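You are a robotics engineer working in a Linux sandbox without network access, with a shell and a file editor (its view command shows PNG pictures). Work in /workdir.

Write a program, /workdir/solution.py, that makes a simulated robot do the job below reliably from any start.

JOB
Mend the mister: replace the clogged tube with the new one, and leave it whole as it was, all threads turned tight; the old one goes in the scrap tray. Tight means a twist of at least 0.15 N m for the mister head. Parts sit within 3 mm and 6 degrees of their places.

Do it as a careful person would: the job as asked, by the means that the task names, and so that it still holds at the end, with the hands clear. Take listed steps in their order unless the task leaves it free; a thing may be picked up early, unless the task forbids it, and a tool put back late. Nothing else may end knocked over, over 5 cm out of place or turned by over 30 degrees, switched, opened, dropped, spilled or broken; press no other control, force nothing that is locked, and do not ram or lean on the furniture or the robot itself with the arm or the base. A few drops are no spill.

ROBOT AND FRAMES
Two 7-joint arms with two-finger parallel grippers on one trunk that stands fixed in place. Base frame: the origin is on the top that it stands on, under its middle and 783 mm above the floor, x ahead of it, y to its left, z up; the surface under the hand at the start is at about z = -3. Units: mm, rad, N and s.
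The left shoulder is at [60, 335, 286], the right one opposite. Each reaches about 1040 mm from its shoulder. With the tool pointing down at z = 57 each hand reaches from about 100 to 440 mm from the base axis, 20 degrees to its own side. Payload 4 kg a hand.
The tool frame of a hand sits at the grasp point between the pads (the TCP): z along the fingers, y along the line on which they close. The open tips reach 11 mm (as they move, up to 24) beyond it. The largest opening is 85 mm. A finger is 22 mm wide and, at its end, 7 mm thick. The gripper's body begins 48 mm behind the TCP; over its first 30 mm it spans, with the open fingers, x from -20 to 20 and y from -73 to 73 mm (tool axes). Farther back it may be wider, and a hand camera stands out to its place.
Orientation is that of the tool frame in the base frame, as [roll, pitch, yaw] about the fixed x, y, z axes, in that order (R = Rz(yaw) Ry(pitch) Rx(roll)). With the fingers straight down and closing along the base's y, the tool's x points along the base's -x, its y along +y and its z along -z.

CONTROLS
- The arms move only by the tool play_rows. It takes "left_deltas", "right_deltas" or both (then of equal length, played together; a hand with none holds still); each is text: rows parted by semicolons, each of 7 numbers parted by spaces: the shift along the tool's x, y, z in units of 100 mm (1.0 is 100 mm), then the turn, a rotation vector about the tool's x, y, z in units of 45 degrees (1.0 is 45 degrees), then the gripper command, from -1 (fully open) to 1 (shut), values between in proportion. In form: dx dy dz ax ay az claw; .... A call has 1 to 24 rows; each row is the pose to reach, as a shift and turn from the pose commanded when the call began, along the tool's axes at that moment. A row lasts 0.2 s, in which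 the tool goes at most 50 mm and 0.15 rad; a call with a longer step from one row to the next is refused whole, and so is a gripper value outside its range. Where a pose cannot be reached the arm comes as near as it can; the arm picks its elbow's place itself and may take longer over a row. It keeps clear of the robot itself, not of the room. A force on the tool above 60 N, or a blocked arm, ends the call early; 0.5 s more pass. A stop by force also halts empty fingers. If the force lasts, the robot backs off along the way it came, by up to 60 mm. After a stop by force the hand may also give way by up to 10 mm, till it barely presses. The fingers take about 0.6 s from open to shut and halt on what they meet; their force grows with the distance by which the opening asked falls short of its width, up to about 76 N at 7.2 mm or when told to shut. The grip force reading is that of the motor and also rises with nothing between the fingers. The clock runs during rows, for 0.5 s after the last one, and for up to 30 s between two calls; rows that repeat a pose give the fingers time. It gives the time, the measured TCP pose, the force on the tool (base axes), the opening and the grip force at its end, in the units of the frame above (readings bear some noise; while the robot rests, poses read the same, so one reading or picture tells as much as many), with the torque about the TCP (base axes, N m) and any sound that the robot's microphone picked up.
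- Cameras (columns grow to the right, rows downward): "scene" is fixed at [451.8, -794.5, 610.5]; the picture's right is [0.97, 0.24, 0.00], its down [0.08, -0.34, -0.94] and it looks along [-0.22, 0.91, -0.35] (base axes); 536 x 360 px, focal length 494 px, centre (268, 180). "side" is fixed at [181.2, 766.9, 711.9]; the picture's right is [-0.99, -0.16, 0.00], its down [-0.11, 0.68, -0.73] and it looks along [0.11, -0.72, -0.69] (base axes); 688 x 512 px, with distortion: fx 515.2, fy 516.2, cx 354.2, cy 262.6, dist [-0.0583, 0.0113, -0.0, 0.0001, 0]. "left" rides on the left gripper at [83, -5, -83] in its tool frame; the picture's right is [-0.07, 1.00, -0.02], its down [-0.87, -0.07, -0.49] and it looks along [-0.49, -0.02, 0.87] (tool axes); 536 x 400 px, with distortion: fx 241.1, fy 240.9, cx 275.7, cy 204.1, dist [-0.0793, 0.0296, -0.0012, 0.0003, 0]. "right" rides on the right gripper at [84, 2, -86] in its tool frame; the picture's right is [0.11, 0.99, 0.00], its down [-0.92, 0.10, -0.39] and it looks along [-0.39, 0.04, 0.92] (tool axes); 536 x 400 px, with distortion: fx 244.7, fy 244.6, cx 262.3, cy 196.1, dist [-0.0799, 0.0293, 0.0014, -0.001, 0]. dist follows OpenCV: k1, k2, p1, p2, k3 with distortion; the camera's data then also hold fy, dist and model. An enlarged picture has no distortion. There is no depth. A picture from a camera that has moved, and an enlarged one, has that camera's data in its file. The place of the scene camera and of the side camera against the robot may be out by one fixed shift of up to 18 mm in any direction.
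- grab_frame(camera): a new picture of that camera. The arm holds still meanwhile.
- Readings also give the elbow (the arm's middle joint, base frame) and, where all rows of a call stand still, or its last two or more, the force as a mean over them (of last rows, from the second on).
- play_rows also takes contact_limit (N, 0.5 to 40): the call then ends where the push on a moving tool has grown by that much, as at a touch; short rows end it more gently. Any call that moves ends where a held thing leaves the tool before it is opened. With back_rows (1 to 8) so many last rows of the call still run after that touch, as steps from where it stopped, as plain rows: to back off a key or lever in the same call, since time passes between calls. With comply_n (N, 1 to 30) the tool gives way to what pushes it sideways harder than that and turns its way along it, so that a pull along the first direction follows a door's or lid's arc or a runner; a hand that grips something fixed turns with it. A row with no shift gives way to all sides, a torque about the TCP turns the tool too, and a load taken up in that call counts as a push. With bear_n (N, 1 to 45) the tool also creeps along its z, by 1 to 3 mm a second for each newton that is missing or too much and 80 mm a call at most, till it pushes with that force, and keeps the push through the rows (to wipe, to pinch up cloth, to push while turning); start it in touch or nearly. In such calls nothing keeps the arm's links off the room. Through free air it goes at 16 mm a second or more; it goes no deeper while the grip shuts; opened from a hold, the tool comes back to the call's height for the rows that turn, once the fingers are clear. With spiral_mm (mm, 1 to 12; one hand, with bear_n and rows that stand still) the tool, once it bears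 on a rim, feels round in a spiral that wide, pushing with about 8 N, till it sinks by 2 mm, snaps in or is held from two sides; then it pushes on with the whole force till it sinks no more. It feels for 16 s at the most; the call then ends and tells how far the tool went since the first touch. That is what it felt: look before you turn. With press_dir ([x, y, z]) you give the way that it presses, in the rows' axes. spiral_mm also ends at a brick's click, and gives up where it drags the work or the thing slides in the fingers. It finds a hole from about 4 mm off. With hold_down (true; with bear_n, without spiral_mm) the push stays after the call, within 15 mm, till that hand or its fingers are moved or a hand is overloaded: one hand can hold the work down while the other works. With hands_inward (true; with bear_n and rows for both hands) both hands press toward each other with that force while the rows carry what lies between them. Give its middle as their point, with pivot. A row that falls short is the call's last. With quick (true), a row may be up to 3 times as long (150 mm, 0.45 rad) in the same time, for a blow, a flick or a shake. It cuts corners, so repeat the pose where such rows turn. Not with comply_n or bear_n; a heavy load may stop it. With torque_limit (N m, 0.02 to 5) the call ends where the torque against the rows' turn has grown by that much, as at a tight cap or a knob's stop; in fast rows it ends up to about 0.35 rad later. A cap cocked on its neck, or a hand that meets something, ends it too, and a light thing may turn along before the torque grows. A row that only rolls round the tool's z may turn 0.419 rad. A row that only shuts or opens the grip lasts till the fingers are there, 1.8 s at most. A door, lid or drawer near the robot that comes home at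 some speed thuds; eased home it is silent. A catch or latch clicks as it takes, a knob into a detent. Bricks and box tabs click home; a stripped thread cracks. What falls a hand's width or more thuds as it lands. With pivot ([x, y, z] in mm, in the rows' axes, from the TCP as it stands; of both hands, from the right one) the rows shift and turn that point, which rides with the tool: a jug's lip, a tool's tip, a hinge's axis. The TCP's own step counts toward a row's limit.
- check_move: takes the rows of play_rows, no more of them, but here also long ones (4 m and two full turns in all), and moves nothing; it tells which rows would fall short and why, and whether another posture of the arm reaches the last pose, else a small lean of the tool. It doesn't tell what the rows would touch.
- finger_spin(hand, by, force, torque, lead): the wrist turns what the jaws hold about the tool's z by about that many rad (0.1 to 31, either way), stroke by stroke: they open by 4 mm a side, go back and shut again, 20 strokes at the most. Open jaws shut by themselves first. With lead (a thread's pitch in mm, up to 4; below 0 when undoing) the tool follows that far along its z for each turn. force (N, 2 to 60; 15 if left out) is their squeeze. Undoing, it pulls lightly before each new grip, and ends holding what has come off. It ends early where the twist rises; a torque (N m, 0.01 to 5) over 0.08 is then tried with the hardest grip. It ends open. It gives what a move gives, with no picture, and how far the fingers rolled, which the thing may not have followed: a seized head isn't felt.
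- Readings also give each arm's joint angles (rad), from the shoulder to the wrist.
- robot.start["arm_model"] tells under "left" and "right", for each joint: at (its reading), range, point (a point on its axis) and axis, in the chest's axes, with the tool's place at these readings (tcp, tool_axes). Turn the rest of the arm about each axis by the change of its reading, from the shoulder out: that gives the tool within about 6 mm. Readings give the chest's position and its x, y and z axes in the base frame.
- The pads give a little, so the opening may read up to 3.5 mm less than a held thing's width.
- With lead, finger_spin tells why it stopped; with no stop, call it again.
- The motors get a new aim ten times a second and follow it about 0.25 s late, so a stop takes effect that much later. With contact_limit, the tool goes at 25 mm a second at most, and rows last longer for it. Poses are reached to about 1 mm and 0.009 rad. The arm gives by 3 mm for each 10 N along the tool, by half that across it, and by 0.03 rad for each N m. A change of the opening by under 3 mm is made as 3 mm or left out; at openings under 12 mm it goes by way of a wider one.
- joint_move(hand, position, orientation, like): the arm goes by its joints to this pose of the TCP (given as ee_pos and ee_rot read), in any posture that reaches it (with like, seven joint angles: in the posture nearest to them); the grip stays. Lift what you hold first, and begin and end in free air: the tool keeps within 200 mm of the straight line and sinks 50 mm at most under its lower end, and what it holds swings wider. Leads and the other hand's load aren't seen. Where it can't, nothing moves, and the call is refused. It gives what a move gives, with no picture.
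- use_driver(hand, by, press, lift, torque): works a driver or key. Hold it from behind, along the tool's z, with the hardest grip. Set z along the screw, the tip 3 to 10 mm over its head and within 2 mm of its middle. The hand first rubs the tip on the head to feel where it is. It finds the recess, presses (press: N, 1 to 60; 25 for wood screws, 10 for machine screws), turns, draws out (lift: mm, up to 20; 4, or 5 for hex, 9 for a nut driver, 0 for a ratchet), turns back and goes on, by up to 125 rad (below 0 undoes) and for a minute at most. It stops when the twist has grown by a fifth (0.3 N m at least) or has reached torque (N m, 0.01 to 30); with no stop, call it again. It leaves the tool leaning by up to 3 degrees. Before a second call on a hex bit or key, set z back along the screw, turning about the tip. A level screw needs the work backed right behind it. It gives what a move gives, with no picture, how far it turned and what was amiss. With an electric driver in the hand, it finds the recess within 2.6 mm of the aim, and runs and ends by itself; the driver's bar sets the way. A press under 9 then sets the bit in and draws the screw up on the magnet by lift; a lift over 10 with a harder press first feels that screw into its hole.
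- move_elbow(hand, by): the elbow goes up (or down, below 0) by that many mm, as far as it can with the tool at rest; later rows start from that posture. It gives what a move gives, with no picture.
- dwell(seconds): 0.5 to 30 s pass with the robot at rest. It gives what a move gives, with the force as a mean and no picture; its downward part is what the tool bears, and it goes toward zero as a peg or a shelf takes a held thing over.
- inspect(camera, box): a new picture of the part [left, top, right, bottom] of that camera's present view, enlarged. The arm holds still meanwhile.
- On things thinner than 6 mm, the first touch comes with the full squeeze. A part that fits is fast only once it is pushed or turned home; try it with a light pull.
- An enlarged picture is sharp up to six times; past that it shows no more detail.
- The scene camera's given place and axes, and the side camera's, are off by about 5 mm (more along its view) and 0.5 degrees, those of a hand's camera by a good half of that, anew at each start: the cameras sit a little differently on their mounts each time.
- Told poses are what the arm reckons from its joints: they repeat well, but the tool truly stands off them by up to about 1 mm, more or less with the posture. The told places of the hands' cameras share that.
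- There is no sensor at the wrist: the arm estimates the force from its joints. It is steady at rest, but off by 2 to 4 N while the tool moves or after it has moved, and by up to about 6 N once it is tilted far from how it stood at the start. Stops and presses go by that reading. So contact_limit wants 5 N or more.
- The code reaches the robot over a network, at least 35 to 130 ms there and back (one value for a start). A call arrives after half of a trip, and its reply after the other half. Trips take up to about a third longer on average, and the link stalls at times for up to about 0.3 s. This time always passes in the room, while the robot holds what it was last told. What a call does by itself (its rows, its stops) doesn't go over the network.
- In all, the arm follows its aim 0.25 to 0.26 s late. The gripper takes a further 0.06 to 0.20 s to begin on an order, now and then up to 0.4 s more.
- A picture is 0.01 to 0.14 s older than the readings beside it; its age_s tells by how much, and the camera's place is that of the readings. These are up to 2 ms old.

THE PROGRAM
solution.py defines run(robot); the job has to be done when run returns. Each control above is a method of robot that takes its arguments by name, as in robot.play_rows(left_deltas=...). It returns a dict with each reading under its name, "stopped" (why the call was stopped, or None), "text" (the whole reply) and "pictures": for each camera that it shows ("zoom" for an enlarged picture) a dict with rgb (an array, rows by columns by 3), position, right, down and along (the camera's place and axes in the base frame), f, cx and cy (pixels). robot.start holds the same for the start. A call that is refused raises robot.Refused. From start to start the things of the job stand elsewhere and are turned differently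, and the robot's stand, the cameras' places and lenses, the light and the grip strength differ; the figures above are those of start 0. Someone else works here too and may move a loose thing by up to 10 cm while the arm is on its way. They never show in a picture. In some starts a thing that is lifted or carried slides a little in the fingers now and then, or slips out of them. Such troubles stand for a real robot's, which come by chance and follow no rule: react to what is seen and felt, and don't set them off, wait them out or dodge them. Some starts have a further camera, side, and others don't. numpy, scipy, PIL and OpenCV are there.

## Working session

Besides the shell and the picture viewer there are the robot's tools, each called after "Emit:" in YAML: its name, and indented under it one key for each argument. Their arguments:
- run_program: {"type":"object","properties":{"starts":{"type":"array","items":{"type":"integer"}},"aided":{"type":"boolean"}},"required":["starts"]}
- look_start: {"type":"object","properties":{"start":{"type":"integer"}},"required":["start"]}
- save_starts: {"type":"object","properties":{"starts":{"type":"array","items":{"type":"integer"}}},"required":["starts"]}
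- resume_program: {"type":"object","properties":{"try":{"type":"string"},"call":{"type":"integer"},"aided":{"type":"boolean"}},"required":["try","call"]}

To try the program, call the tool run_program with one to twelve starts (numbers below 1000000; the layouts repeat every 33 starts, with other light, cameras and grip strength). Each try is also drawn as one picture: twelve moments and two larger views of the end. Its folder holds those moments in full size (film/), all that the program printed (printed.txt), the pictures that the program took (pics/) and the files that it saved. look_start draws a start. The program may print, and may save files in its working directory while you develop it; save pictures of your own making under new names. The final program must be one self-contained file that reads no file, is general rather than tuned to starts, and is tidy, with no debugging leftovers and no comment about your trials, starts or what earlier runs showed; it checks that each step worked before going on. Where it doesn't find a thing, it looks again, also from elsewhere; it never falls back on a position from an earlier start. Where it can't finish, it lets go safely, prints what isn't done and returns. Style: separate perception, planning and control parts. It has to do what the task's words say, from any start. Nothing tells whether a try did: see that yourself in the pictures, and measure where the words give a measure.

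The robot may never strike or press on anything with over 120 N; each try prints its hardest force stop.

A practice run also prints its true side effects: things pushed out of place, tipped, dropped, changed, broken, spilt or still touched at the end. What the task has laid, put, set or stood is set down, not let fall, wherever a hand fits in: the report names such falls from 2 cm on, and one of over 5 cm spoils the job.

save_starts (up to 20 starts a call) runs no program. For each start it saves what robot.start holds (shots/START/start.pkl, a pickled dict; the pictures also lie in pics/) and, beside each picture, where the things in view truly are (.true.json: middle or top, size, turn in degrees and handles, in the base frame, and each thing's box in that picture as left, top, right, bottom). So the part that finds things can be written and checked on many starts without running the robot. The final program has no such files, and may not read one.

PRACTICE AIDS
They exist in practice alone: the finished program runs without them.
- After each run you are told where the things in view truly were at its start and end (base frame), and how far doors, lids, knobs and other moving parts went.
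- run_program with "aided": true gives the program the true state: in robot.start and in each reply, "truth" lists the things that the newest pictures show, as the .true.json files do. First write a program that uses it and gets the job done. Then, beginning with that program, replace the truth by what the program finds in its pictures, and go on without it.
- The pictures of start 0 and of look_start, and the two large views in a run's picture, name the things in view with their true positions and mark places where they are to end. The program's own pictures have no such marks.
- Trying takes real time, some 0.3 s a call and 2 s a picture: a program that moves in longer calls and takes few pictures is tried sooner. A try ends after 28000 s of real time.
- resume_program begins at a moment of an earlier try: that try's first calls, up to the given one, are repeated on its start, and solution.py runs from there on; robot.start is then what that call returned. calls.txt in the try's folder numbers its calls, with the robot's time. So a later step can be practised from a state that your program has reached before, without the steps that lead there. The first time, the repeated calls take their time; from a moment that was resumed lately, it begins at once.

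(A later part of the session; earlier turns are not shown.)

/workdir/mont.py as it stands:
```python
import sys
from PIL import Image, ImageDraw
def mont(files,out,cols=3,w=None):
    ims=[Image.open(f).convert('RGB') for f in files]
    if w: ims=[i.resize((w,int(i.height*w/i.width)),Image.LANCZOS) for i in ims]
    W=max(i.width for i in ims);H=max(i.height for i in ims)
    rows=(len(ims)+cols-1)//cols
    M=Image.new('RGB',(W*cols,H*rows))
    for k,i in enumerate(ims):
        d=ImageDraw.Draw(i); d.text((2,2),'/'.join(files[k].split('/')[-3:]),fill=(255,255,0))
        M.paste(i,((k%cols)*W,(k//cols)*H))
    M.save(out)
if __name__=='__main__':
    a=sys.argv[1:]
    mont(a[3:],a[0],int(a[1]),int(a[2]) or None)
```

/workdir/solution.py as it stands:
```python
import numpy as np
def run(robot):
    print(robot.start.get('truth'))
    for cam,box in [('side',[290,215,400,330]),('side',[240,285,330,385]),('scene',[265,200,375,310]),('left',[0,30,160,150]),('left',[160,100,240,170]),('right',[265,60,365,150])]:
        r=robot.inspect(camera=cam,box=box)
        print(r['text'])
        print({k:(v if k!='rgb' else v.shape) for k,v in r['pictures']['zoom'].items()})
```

View /tmp/m.png

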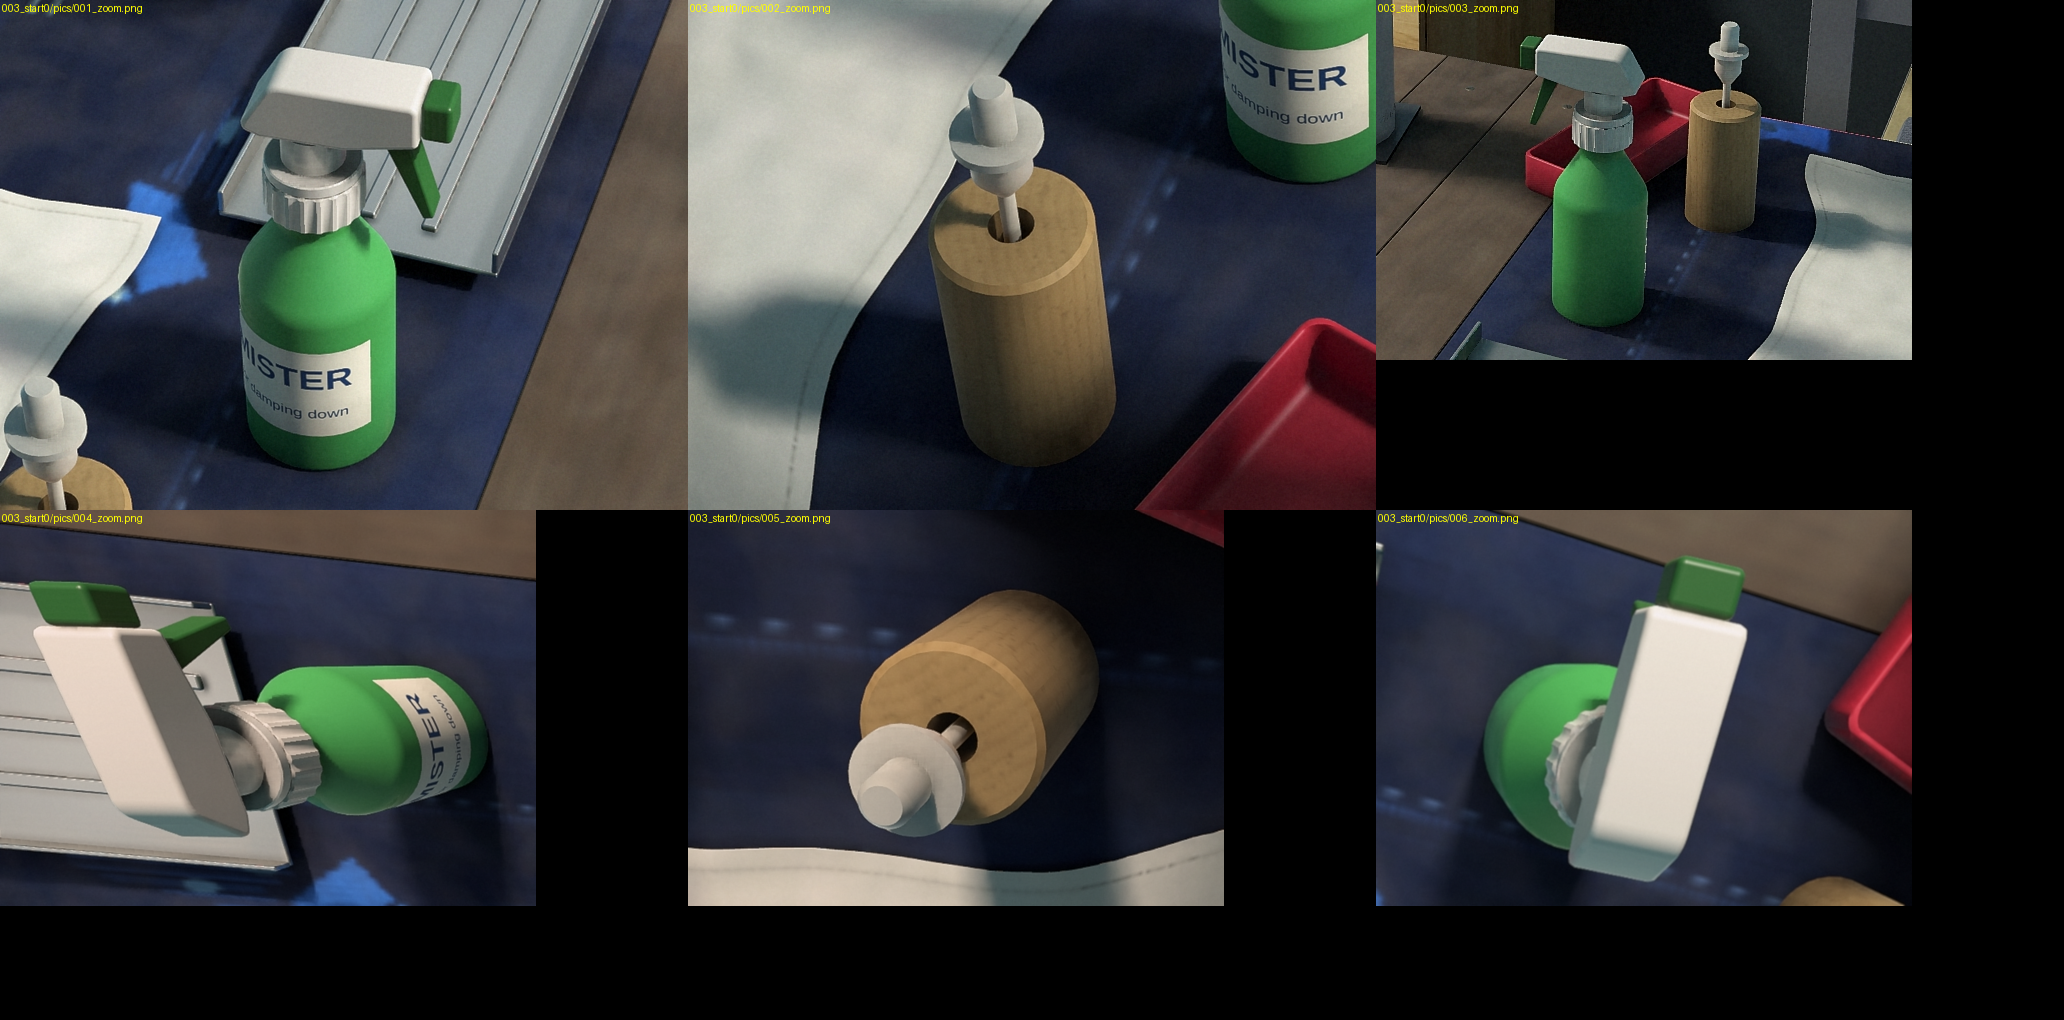

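View /workdir/runs/003_start0/film.png

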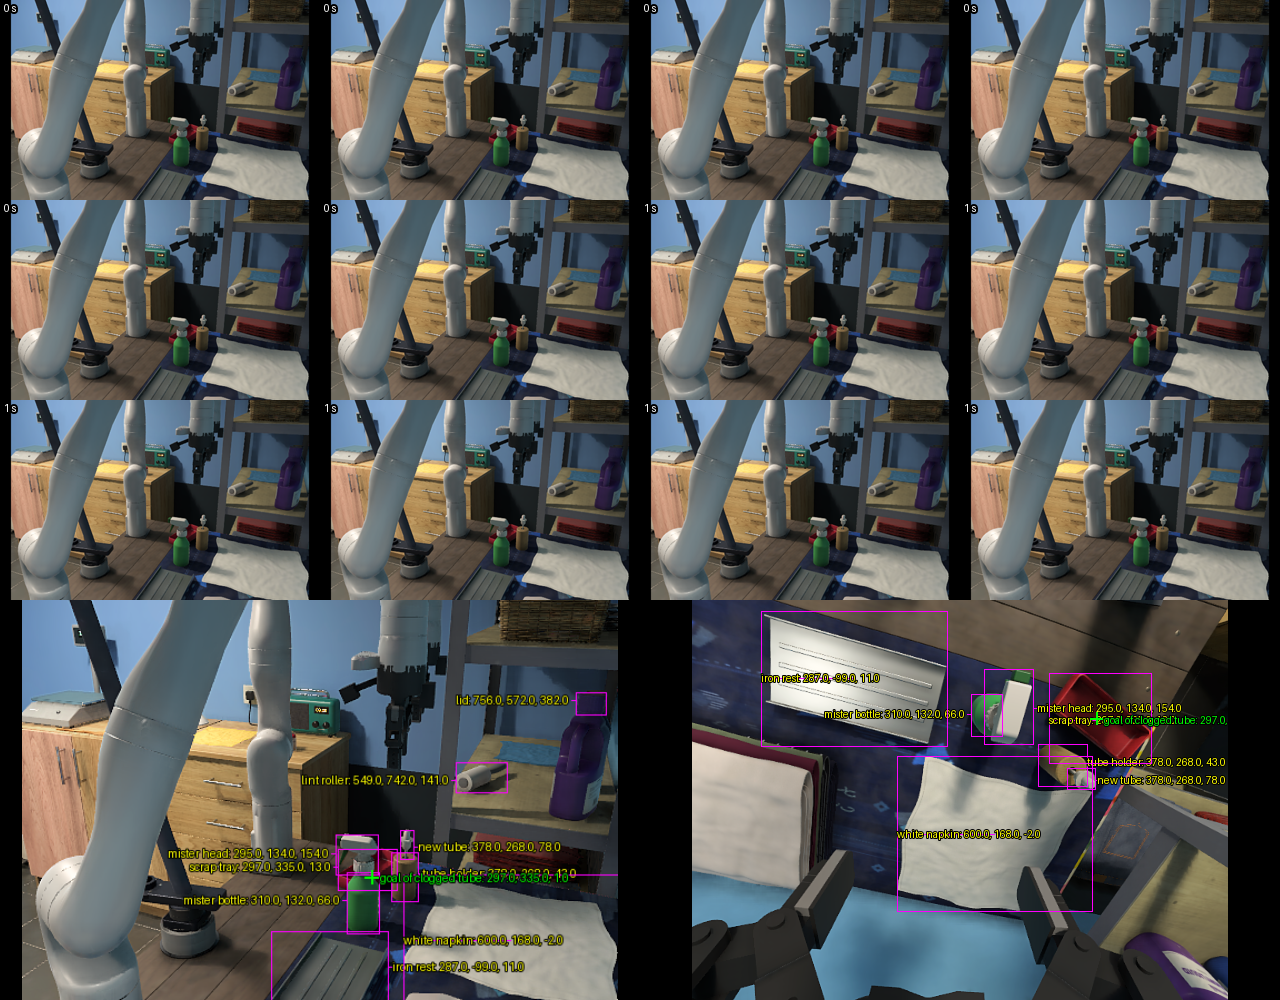

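```bash
cd /workdir; python3 mont.py /tmp/m.png 4 480 $(for s in 1 4 6 11 14 16 17 20 22 25 27 28; do echo shots/$s/pics/000_side.png; done); python3 mont.py /tmp/m2.png 4 480 $(for s in 1 4 6 11 14 16 17 20 22 25 27 28; do echo shots/$s/pics/000_scene.png; done); for s in 1 4 6 11 14 16 17 20 22 25 27 28 33; do echo $s; cut -c1-130 shots/$s/pics/000_scene.json; cut -c1-130 shots/$s/pics/000_side.json; done
```

```text
1
{"position": [17.0, 1294.4, 364.9], "right": [-0.9725, -0.2329, 0.0], "down": [-0.0417, 0.1742, -0.9838], "along": [0.2291, -0.956
{"position": [261.5, -347.6, 598.8], "right": [0.9998, -0.0181, 0.0], "down": [-0.0096, -0.5308, -0.8475], "along": [0.0153, 0.847
4
{"position": [59.8, 1425.8, 541.9], "right": [-0.9826, -0.1855, 0.0], "down": [-0.0633, 0.3351, -0.94], "along": [0.1744, -0.9237,
{"position": [-262.9, 789.7, 647.8], "right": [-0.6568, -0.754, 0.0], "down": [-0.4463, 0.3888, -0.806], "along": [0.6077, -0.5294
6
{"position": [-333.4, 838.3, 551.8], "right": [-0.6614, -0.75, 0.0], "down": [-0.3647, 0.3216, -0.8738], "along": [0.6554, -0.578,
{"position": [-776.8, 1224.4, 1043.9], "right": [-0.6616, -0.7499, 0.0], "down": [-0.4237, 0.3738, -0.8251], "along": [0.6187, -0.
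11
{"position": [467.5, -479.1, 364.7], "right": [0.869, 0.4948, 0.0], "down": [0.0965, -0.1695, -0.9808], "along": [-0.4853, 0.8523,
{"position": [165.6, 682.7, 734.4], "right": [-0.9758, -0.2186, 0.0], "down": [-0.1604, 0.7161, -0.6793], "along": [0.1485, -0.662
14
{"position": [-67.5, 801.0, 344.4], "right": [-0.9387, -0.3449, 0.0], "down": [-0.0836, 0.2277, -0.9701], "along": [0.3346, -0.910
{"position": [250.8, 1015.6, 834.7], "right": [-0.9999, 0.011, 0.0], "down": [0.0067, 0.6063, -0.7952], "along": [-0.0088, -0.7952
16
{"position": [212.2, -547.9, 440.0], "right": [0.9967, -0.0816, 0.0], "down": [-0.0217, -0.2654, -0.9639], "along": [0.0786, 0.960
{"position": [-124.2, 748.7, 607.9], "right": [-0.8186, -0.5744, 0.0], "down": [-0.2979, 0.4245, -0.8551], "along": [0.4912, -0.69
17
{"position": [255.8, -528.6, 433.8], "right": [0.9968, 0.0797, 0.0], "down": [0.0231, -0.2886, -0.9572], "along": [-0.0763, 0.9541
{"position": [190.1, 606.3, 768.9], "right": [-0.9986, -0.052, 0.0], "down": [-0.0407, 0.7822, -0.6216], "along": [0.0323, -0.6208
20
{"position": [120.9, 822.8, 487.2], "right": [-0.9895, -0.1446, 0.0], "down": [-0.0612, 0.4192, -0.9058], "along": [0.1309, -0.896
{"position": [-98.9, -399.0, 631.4], "right": [0.8482, -0.5296, 0.0], "down": [-0.2955, -0.4732, -0.8299], "along": [0.4396, 0.703
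22
{"position": [-513.2, 667.1, 457.0], "right": [-0.3608, -0.9326, 0.0], "down": [-0.3366, 0.1302, -0.9326], "along": [0.8698, -0.33
{"position": [-385.3, 791.2, 1128.2], "right": [-0.5804, -0.8143, 0.0], "down": [-0.6679, 0.476, -0.5722], "along": [0.4659, -0.33
25
{"position": [437.7, -873.1, 409.5], "right": [0.97, 0.243, 0.0], "down": [0.0411, -0.1641, -0.9856], "along": [-0.2395, 0.956, -0
{"position": [279.9, -367.7, 708.6], "right": [0.9774, 0.2115, 0.0], "down": [0.1463, -0.6764, -0.7218], "along": [-0.1526, 0.7055
27
{"position": [-165.7, 1152.1, 545.5], "right": [-0.9369, -0.3495, 0.0], "down": [-0.1156, 0.3098, -0.9437], "along": [0.3299, -0.8
{"position": [494.1, -444.8, 603.8], "right": [0.8337, 0.5522, 0.0], "down": [0.299, -0.4513, -0.8408], "along": [-0.4643, 0.701, 
28
{"position": [463.5, -486.8, 490.9], "right": [0.9164, 0.4003, 0.0], "down": [0.1488, -0.3406, -0.9284], "along": [-0.3716, 0.8507
{"position": [-23.1, 692.4, 771.9], "right": [-0.9446, -0.3281, 0.0], "down": [-0.2405, 0.6922, -0.6804], "along": [0.2233, -0.642
33
{"position": [411.7, 923.9, 363.8], "right": [-0.9728, 0.2317, 0.0], "down": [0.059, 0.2476, -0.9671], "along": [-0.2241, -0.9408,
{"position": [-316.5, 869.3, 891.2], "right": [-0.7614, -0.6483, 0.0], "down": [-0.4007, 0.4706, -0.7861], "along": [0.5096, -0.59
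```

View /tmp/m.png

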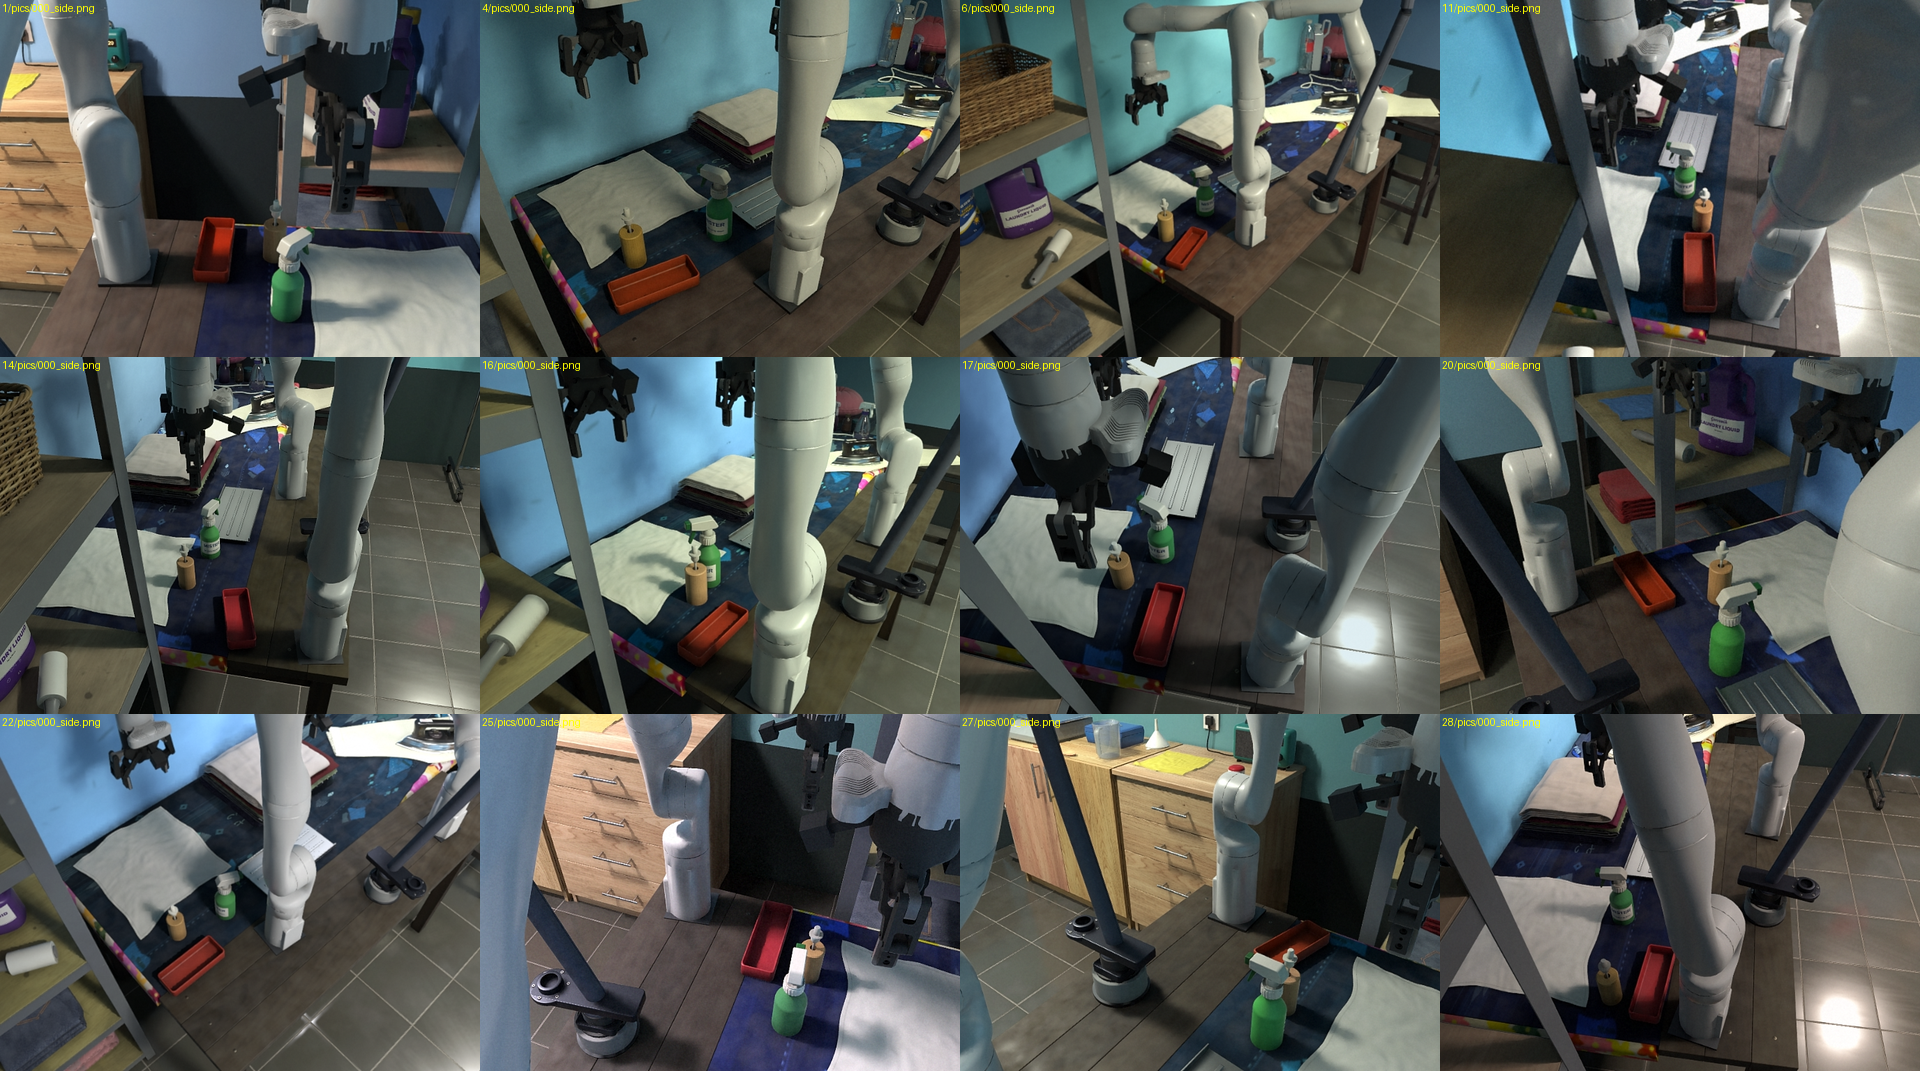

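View /tmp/m2.png

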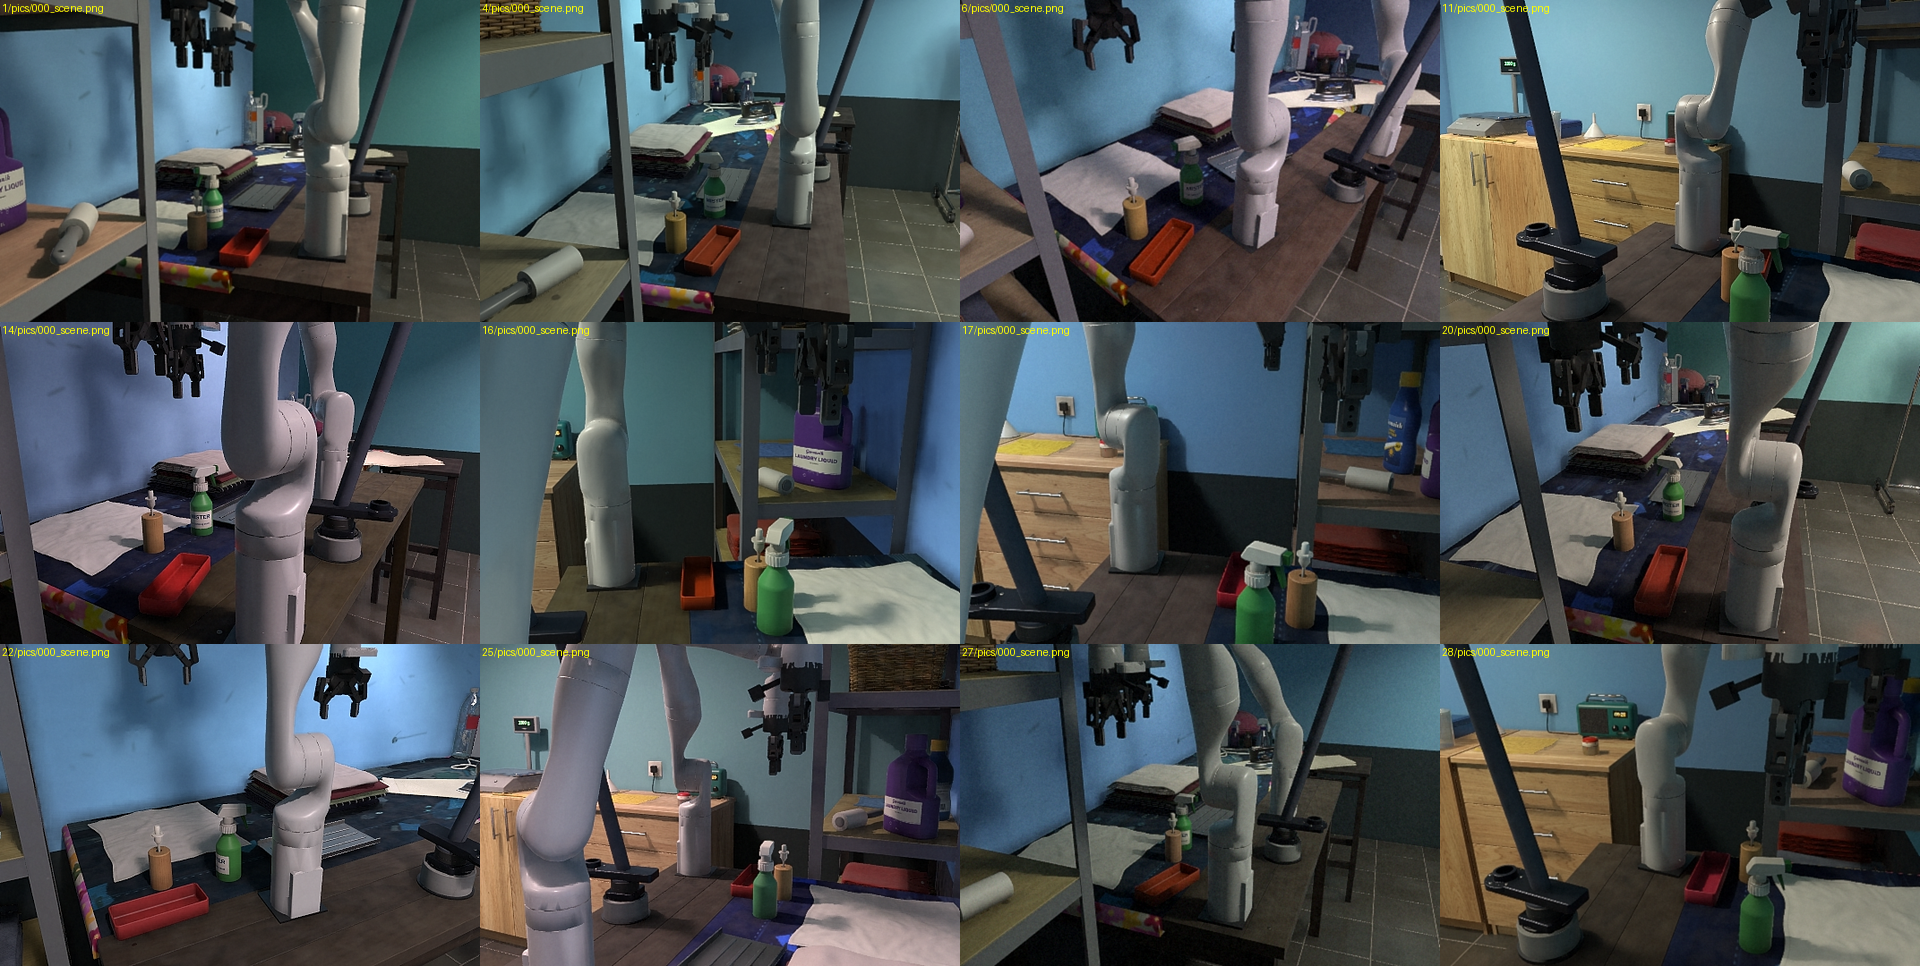

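```bash
cd /workdir; mkdir -p dev; cat > dev/base.py <<'E'
import numpy as np, cv2
from scipy.spatial.transform import Rotation as Rot

def rotv(v): return Rot.from_rotvec(v).as_matrix()
def logr(R): return Rot.from_matrix(R).as_rotvec()
def unit(v): v=np.asarray(v,float); return v/np.linalg.norm(v)
def Rz(a): return rotv([0,0,a])
DOWN=np.array([[-1.,0,0],[0,1,0],[0,0,-1]])
def aim(az,dip):
    """tool pointing to azimuth az, dip below level; camera (tool x) up"""
    z=np.array([np.cos(az)*np.cos(dip),np.sin(az)*np.cos(dip),-np.sin(dip)])
    y=np.array([np.sin(az),-np.cos(az),0.])
    return np.column_stack([np.cross(y,z),y,z])
class Bot:
    def __init__(s,robot):
        s.r=robot; s.last=robot.start; s.truth={}
        s.claw={h:(-1. if robot.start[h+'_grip_width']>83 else 1.) for h in('left','right')} if 'left_grip_width' in robot.start else {}
        s.note(robot.start)
    def note(s,r):
        if 'left_ee_pos' in r: s.last=r
        for t in r.get('truth',[]) or []: s.truth[t['name']]=t
        return r
    def pose(s,h): return np.array(s.last[h+'_ee_pos']),Rot.from_euler('xyz',s.last[h+'_ee_rot']).as_matrix()
    def show(s,h,tag=''):
        r=s.last
        print(tag,h,'t',r['t'],r[h+'_ee_pos'],r[h+'_ee_rot'],'F',r[h+'_contact_force'],'M',r[h+'_moment'],'w',r[h+'_grip_width'],'g',r[h+'_gripper_force'],'q',r[h+'_joint angles'],'stop',r['stopped'], [l for l in r['text'].split('\n') if not l.startswith(('left_','right_','chest','t:'))])
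    def rows(s,h,rows,**k):
        txt='; '.join(' '.join('%.5f'%x for x in list(np.array(r[:3])/100)+list(np.array(r[3:6])/(np.pi/4))+[r[6]]) for r in rows)
        return s.note(s.r.play_rows(**{h+'_deltas':txt},**k))
    def move(s,h,p=None,R=None,step=35,astep=0.13,**k):
        while True:
            p0,R0=s.pose(h)
            if p is None: p=p0
            if R is None: R=R0
            d=R0.T@(np.array(p)-p0); a=logr(R0.T@R)
            n=max(1,int(np.ceil(max(np.linalg.norm(d)/step,np.linalg.norm(a)/astep))))
            m=min(n,24)
            r=s.rows(h,[[*(d*i/n),*(a*i/n),s.claw[h]] for i in range(1,m+1)],**k)
            if m==n or r['stopped']: return r
    def grip(s,h,w):
        s.claw[h]=float(np.clip(1-2*w/85,-1,1))
        return s.rows(h,[[0,0,0,0,0,0,s.claw[h]]]*3)
    def jmove(s,h,p,R,like=None):
        k={} if like is None else {'like':[float(x) for x in like]}
        return s.note(s.r.joint_move(hand=h,position=[float(x) for x in p],orientation=[float(x) for x in Rot.from_matrix(R).as_euler('xyz')],**k))
    def zoom(s,cam,P,size):
        pic=s.note(s.r.grab_frame(camera=cam))['pictures'][cam] if cam in('left','right') or cam not in getattr(s,'fixed',{}) else s.fixed[cam]
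        if cam in('scene','side'):
            s.fixed=getattr(s,'fixed',{}); s.fixed[cam]=pic
        u,v=project(pic,P); d=np.dot(np.array(P)-pic['position'],pic['along']); h=size/2*pic['f']/d
        H,W=pic['rgb'].shape[:2]
        box=[int(max(0,u-h)),int(max(0,v-h)),int(min(W,u+h)),int(min(H,v+h))]
        try: return s.note(s.r.inspect(camera=cam,box=box))['pictures']['zoom']
        except Exception as e: print('zoom fail',cam,box,e)
def project(pic,P):
    d=np.asarray(P,float)-np.asarray(pic['position'])
    z=d@np.asarray(pic['along']); x=d@np.asarray(pic['right'])/z; y=d@np.asarray(pic['down'])/z
    if pic.get('dist') is not None:
        k1,k2,p1,p2,k3=pic['dist']; r2=x*x+y*y; g=1+r2*(k1+r2*(k2+r2*k3))
        x,y=x*g+2*p1*x*y+p2*(r2+2*x*x),y*g+p1*(r2+2*y*y)+2*p2*x*y
    return np.stack([pic['cx']+pic['f']*x,pic['cy']+pic.get('fy',pic['f'])*y],-1)
E
cat > dev/e1.py <<'E'
def run(robot):
    b=Bot(robot)
    b.move('right',[370,-250,420],Rz(0.15)@DOWN); b.show('right')
    b.zoom('scene',[370,-250,480],200)
    b.move('right',[370,-250,330],Rz(0.15)@DOWN); b.show('right')
    b.zoom('scene',[370,-250,480],330)
    b.move('right',[370,-250,420],Rz(0.15-np.pi/2)@DOWN); b.show('right')
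    b.zoom('scene',[370,-250,480],200)
    b.grip('right',56); b.show('right')
    b.zoom('scene',[370,-250,480],200)
    b.grip('right',24); b.show('right')
    b.zoom('scene',[370,-250,480],200)
    b.move('right',[370,-250,330],Rz(0.15-np.pi/2)@DOWN); b.show('right')
    b.zoom('scene',[370,-250,480],330)
    b.move('right',[520,-250,330],Rz(0.15-np.pi/2)@DOWN); b.show('right')
    b.zoom('scene',[377,391,480],260)
    b.zoom('side',[377,391,480],260)
    b.move('left',None,Rz(-np.pi/2)@DOWN); b.show('left')
    b.zoom('scene',[377,391,480],260)
E
cat dev/base.py dev/e1.py > solution.py
```

```text
(no output)
```

Emit:
run_program:
  starts: [0]
  aided: true

```text
start 0: the program ran to its end; ended at 17 s after 19 calls; force stops 0; side effects: none; picture: runs/004_start0/film.png
truly, at the start (base frame, mm): mister bottle middle [310.0, 132.0, 66.0], turned 161.0 degrees; new tube middle [378.0, 268.0, 78.0], turned -28.0 degrees; mister head middle [295.0, 134.0, 154.0], turned -5.0 degrees; scrap top [297.0, 335.0, 1.0], turned -116.0 degrees; tube holder middle [378.0, 268.0, 43.0], turned -114.0 degrees; scrap tray middle [297.0, 335.0, 13.0], turned -116.0 degrees; iron rest middle [287.0, -99.0, 11.0], turned -99.0 degrees; lid middle [756.0, 572.0, 382.0], turned -115.0 degrees; lint roller middle [549.0, 742.0, 141.0], turned -121.0 degrees; white napkin middle [600.0, 168.0, -2.0], its own corners [[439.0, 373.0, -2.0], [403.0, 27.0, -2.0], [743.0, -21.0, -1.0], [780.0, 324.0, -2.0]], 100% lying open
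truly, at the end (base frame, mm): mister bottle middle [310.0, 132.0, 66.0], turned 161.0 degrees; new tube middle [378.0, 268.0, 78.0], turned -28.0 degrees; mister head middle [295.0, 134.0, 154.0], turned -5.0 degrees; scrap top [297.0, 335.0, 1.0], turned -116.0 degrees; cream shawl middle [547.0, -329.0, 82.0], its own corners [[452.0, -157.0, 80.0], [399.0, -461.0, 81.0], [405.0, -460.0, 86.0], [456.0, -159.0, 86.0]], 28% lying open; maroon wrap middle [522.0, -343.0, 63.0], its own corners [[437.0, -154.0, 58.0], [379.0, -510.0, 59.0], [385.0, -504.0, 64.0], [442.0, -157.0, 63.0]], 29% lying open; green scarf middle [517.0, -340.0, 50.0], its own corners [[432.0, -153.0, 46.0], [375.0, -493.0, 47.0], [381.0, -492.0, 49.0], [437.0, -155.0, 49.0]], 28% lying open; striped towel middle [536.0, -344.0, 35.0], its own corners [[438.0, -148.0, 31.0], [380.0, -498.0, 32.0], [385.0, -499.0, 38.0], [443.0, -151.0, 37.0]], 27% lying open; navy towel middle [549.0, -336.0, 11.0], its own corners [[454.0, -144.0, 8.0], [399.0, -484.0, 7.0], [404.0, -485.0, 14.0], [459.0, -146.0, 15.0]], 28% lying open; tube holder middle [378.0, 268.0, 43.0], turned -114.0 degrees; scrap tray middle [297.0, 335.0, 13.0], turned -116.0 degrees; lid middle [756.0, 572.0, 382.0], turned -115.0 degrees; iron rest middle [287.0, -99.0, 11.0], turned -99.0 degrees; lint roller middle [549.0, 742.0, 141.0], turned -121.0 degrees
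 right t 2.7 [370.1, -250.3, 420.1] [3.138, -0.002, -2.992] F [0.6, 1.0, 1.2] M [-0.11, 0.11, -0.04] w 85.1 g 0.1 q [0.426, 0.012, 0.187, 1.487, -0.005, 1.644, 3.051] stop None ["right joints allow a turn about the tool's z of: [6.109, 0.0]"]
 right t 4.1 [370.5, -249.9, 329.1] [3.14, -0.004, -2.992] F [-0.6, -0.9, 1.8] M [0.17, -0.02, 0.09] w 85.1 g 0.1 q [0.414, 0.031, 0.173, 1.758, -0.007, 1.356, 3.054] stop None ["right joints allow a turn about the tool's z of: [6.109, 0.0]"]
 right t 7.3 [369.3, -249.8, 420.2] [3.138, 0.008, 1.72] F [-0.6, -0.6, -1.1] M [0.09, -0.1, -0.08] w 85.1 g 0.0 q [0.417, 0.007, 0.161, 1.491, 0.007, 1.642, 1.466] stop None ["right joints allow a turn about the tool's z of: [4.538, -1.571]"]
 right t 8.9 [369.3, -249.8, 420.1] [3.138, 0.009, 1.723] F [-0.3, -0.7, -1.0] M [0.1, -0.06, -0.07] w 56.0 g 0.1 q [0.417, 0.007, 0.161, 1.491, 0.007, 1.642, 1.468] stop None ["right joints allow a turn about the tool's z of: [4.538, -1.571]"]
 right t 10.6 [369.3, -249.8, 420.1] [3.138, 0.009, 1.723] F [-0.5, -0.4, -0.9] M [0.05, -0.09, -0.07] w 23.9 g 0.0 q [0.417, 0.007, 0.161, 1.491, 0.007, 1.641, 1.468] stop None ["right joints allow a turn about the tool's z of: [4.538, -1.571]"]
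 right t 11.9 [369.6, -249.8, 329.9] [3.14, 0.0, 1.723] F [0.2, 0.4, 1.9] M [-0.08, 0.07, 0.0] w 24.5 g 0.0 q [0.4, 0.026, 0.155, 1.759, -0.003, 1.354, 1.48] stop None ["right joints allow a turn about the tool's z of: [4.538, -1.571]"]
 right t 13.7 [520.6, -250.1, 329.5] [-3.138, -0.009, 1.716] F [-0.6, -0.7, 1.3] M [0.02, -0.07, -0.06] w 23.9 g 0.1 q [0.351, 0.382, 0.29, 1.318, -0.115, 1.459, 1.648] stop None ["right joints allow a turn about the tool's z of: [5.411, -1.571]"]
 left t 17.1 [377.3, 391.0, 376.9] [-3.141, 0.002, 1.571] F [-0.8, 2.6, -0.2] M [-0.44, -0.13, -0.13] w 85.1 g 0.1 q [-0.101, 0.019, 0.098, 1.614, -0.003, 1.508, -1.372] stop None ["left joints allow a turn about the tool's z of: [4.363, -1.571]"]
```

```bash
cd /workdir; cat runs/004_start0/calls.txt; ls runs/004_start0/pics; cat > dev/vis.py <<'E'
import json,sys,numpy as np,cv2
sys.path.insert(0,'/workdir/dev')
from base import *
def load(f):
    p=json.load(open(f.replace('.png','.json'))); p['rgb']=cv2.imread(f)[:,:,::-1].copy()
    for k in('position','right','down','along'): p[k]=np.array(p[k])
    return p
def grid(p,o,a,b,ra,rb,step=20,k=2,gamma=0.6):
    im=cv2.resize(p['rgb'],None,fx=k,fy=k,interpolation=cv2.INTER_CUBIC)
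    im=(255*(im/255.)**gamma).astype(np.uint8)
    o=np.array(o,float); ov=im.copy()
    P=lambda x,y:tuple(np.round((project(p,o+x*np.array(a)+y*np.array(b)))*k-0.5).astype(int))
    for x in np.arange(ra[0],ra[1]+.1,step):
        cv2.line(ov,P(x,rb[0]),P(x,rb[1]),(255,255,0) if x else (255,0,0),1,cv2.LINE_AA)
    for y in np.arange(rb[0],rb[1]+.1,step):
        cv2.line(ov,P(ra[0],y),P(ra[1],y),(255,255,0) if y else (255,0,0),1,cv2.LINE_AA)
    im=cv2.addWeighted(im,.65,ov,.35,0)
    for x in np.arange(ra[0],ra[1]+.1,step): cv2.putText(im,'%d'%x,P(x,rb[1]),0,.4,(255,255,0))
    for y in np.arange(rb[0],rb[1]+.1,step): cv2.putText(im,'%d'%y,P(ra[1],y),0,.4,(255,255,0))
    return im
def save(ims,f,cols=2):
    H=max(i.shape[0] for i in ims);W=max(i.shape[1] for i in ims)
    M=np.zeros((H*((len(ims)+cols-1)//cols),W*cols,3),np.uint8)
    for k,i in enumerate(ims): M[k//cols*H:k//cols*H+i.shape[0],k%cols*W:k%cols*W+i.shape[1]]=i
    cv2.imwrite(f,M[:,:,::-1])
E
python3 - <<'E'
import sys,glob; sys.path.insert(0,'dev')
from vis import *
fs=sorted(glob.glob('runs/004_start0/pics/*zoom.png'))
R1=Rz(.15)@DOWN; R2=Rz(.15-np.pi/2)@DOWN
ims=[grid(load(fs[0]),[370.1,-250.3,420.1],R1[:,0],R1[:,2],(-120,120),(-160,20)),
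grid(load(fs[1]),[370.5,-249.9,329.1],R1[:,0],R1[:,2],(-120,120),(-300,0)),
grid(load(fs[2]),[369.3,-249.8,420.1],R2[:,1],R2[:,2],(-120,120),(-160,20)),
grid(load(fs[5]),[369.6,-249.8,329.9],R2[:,1],R2[:,2],(-120,120),(-300,0))]
save(ims,'/tmp/m.png')
ims=[grid(load(f),[376.8,390.9,376.9],DOWN[:,0],DOWN[:,2],(-120,120),(-200,20),k=1.5) for f in fs[6:]]
save(ims,'/tmp/m2.png')
E
```

```text
1 2.7 s play_rows
2 2.8 s grab_frame
3 2.9 s inspect
4 4.1 s play_rows
5 4.1 s inspect
6 7.3 s play_rows
7 7.4 s inspect
8 8.9 s play_rows
9 9.0 s inspect
10 10.6 s play_rows
11 10.7 s inspect
12 11.9 s play_rows
13 11.9 s inspect
14 13.7 s play_rows
15 13.7 s inspect
16 13.8 s grab_frame
17 13.9 s inspect
18 17.1 s play_rows
19 17.2 s inspect
000_left.json
000_left.png
000_right.json
000_right.png
000_scene.json
000_scene.png
000_side.json
000_side.png
002_scene.json
002_scene.png
003_zoom.json
003_zoom.png
005_zoom.json
005_zoom.png
007_zoom.json
007_zoom.png
010_zoom.json
010_zoom.png
012_zoom.json
012_zoom.png
014_zoom.json
014_zoom.png
016_zoom.json
016_zoom.png
017_side.json
017_side.png
018_zoom.json
018_zoom.png
021_zoom.json
021_zoom.png
```

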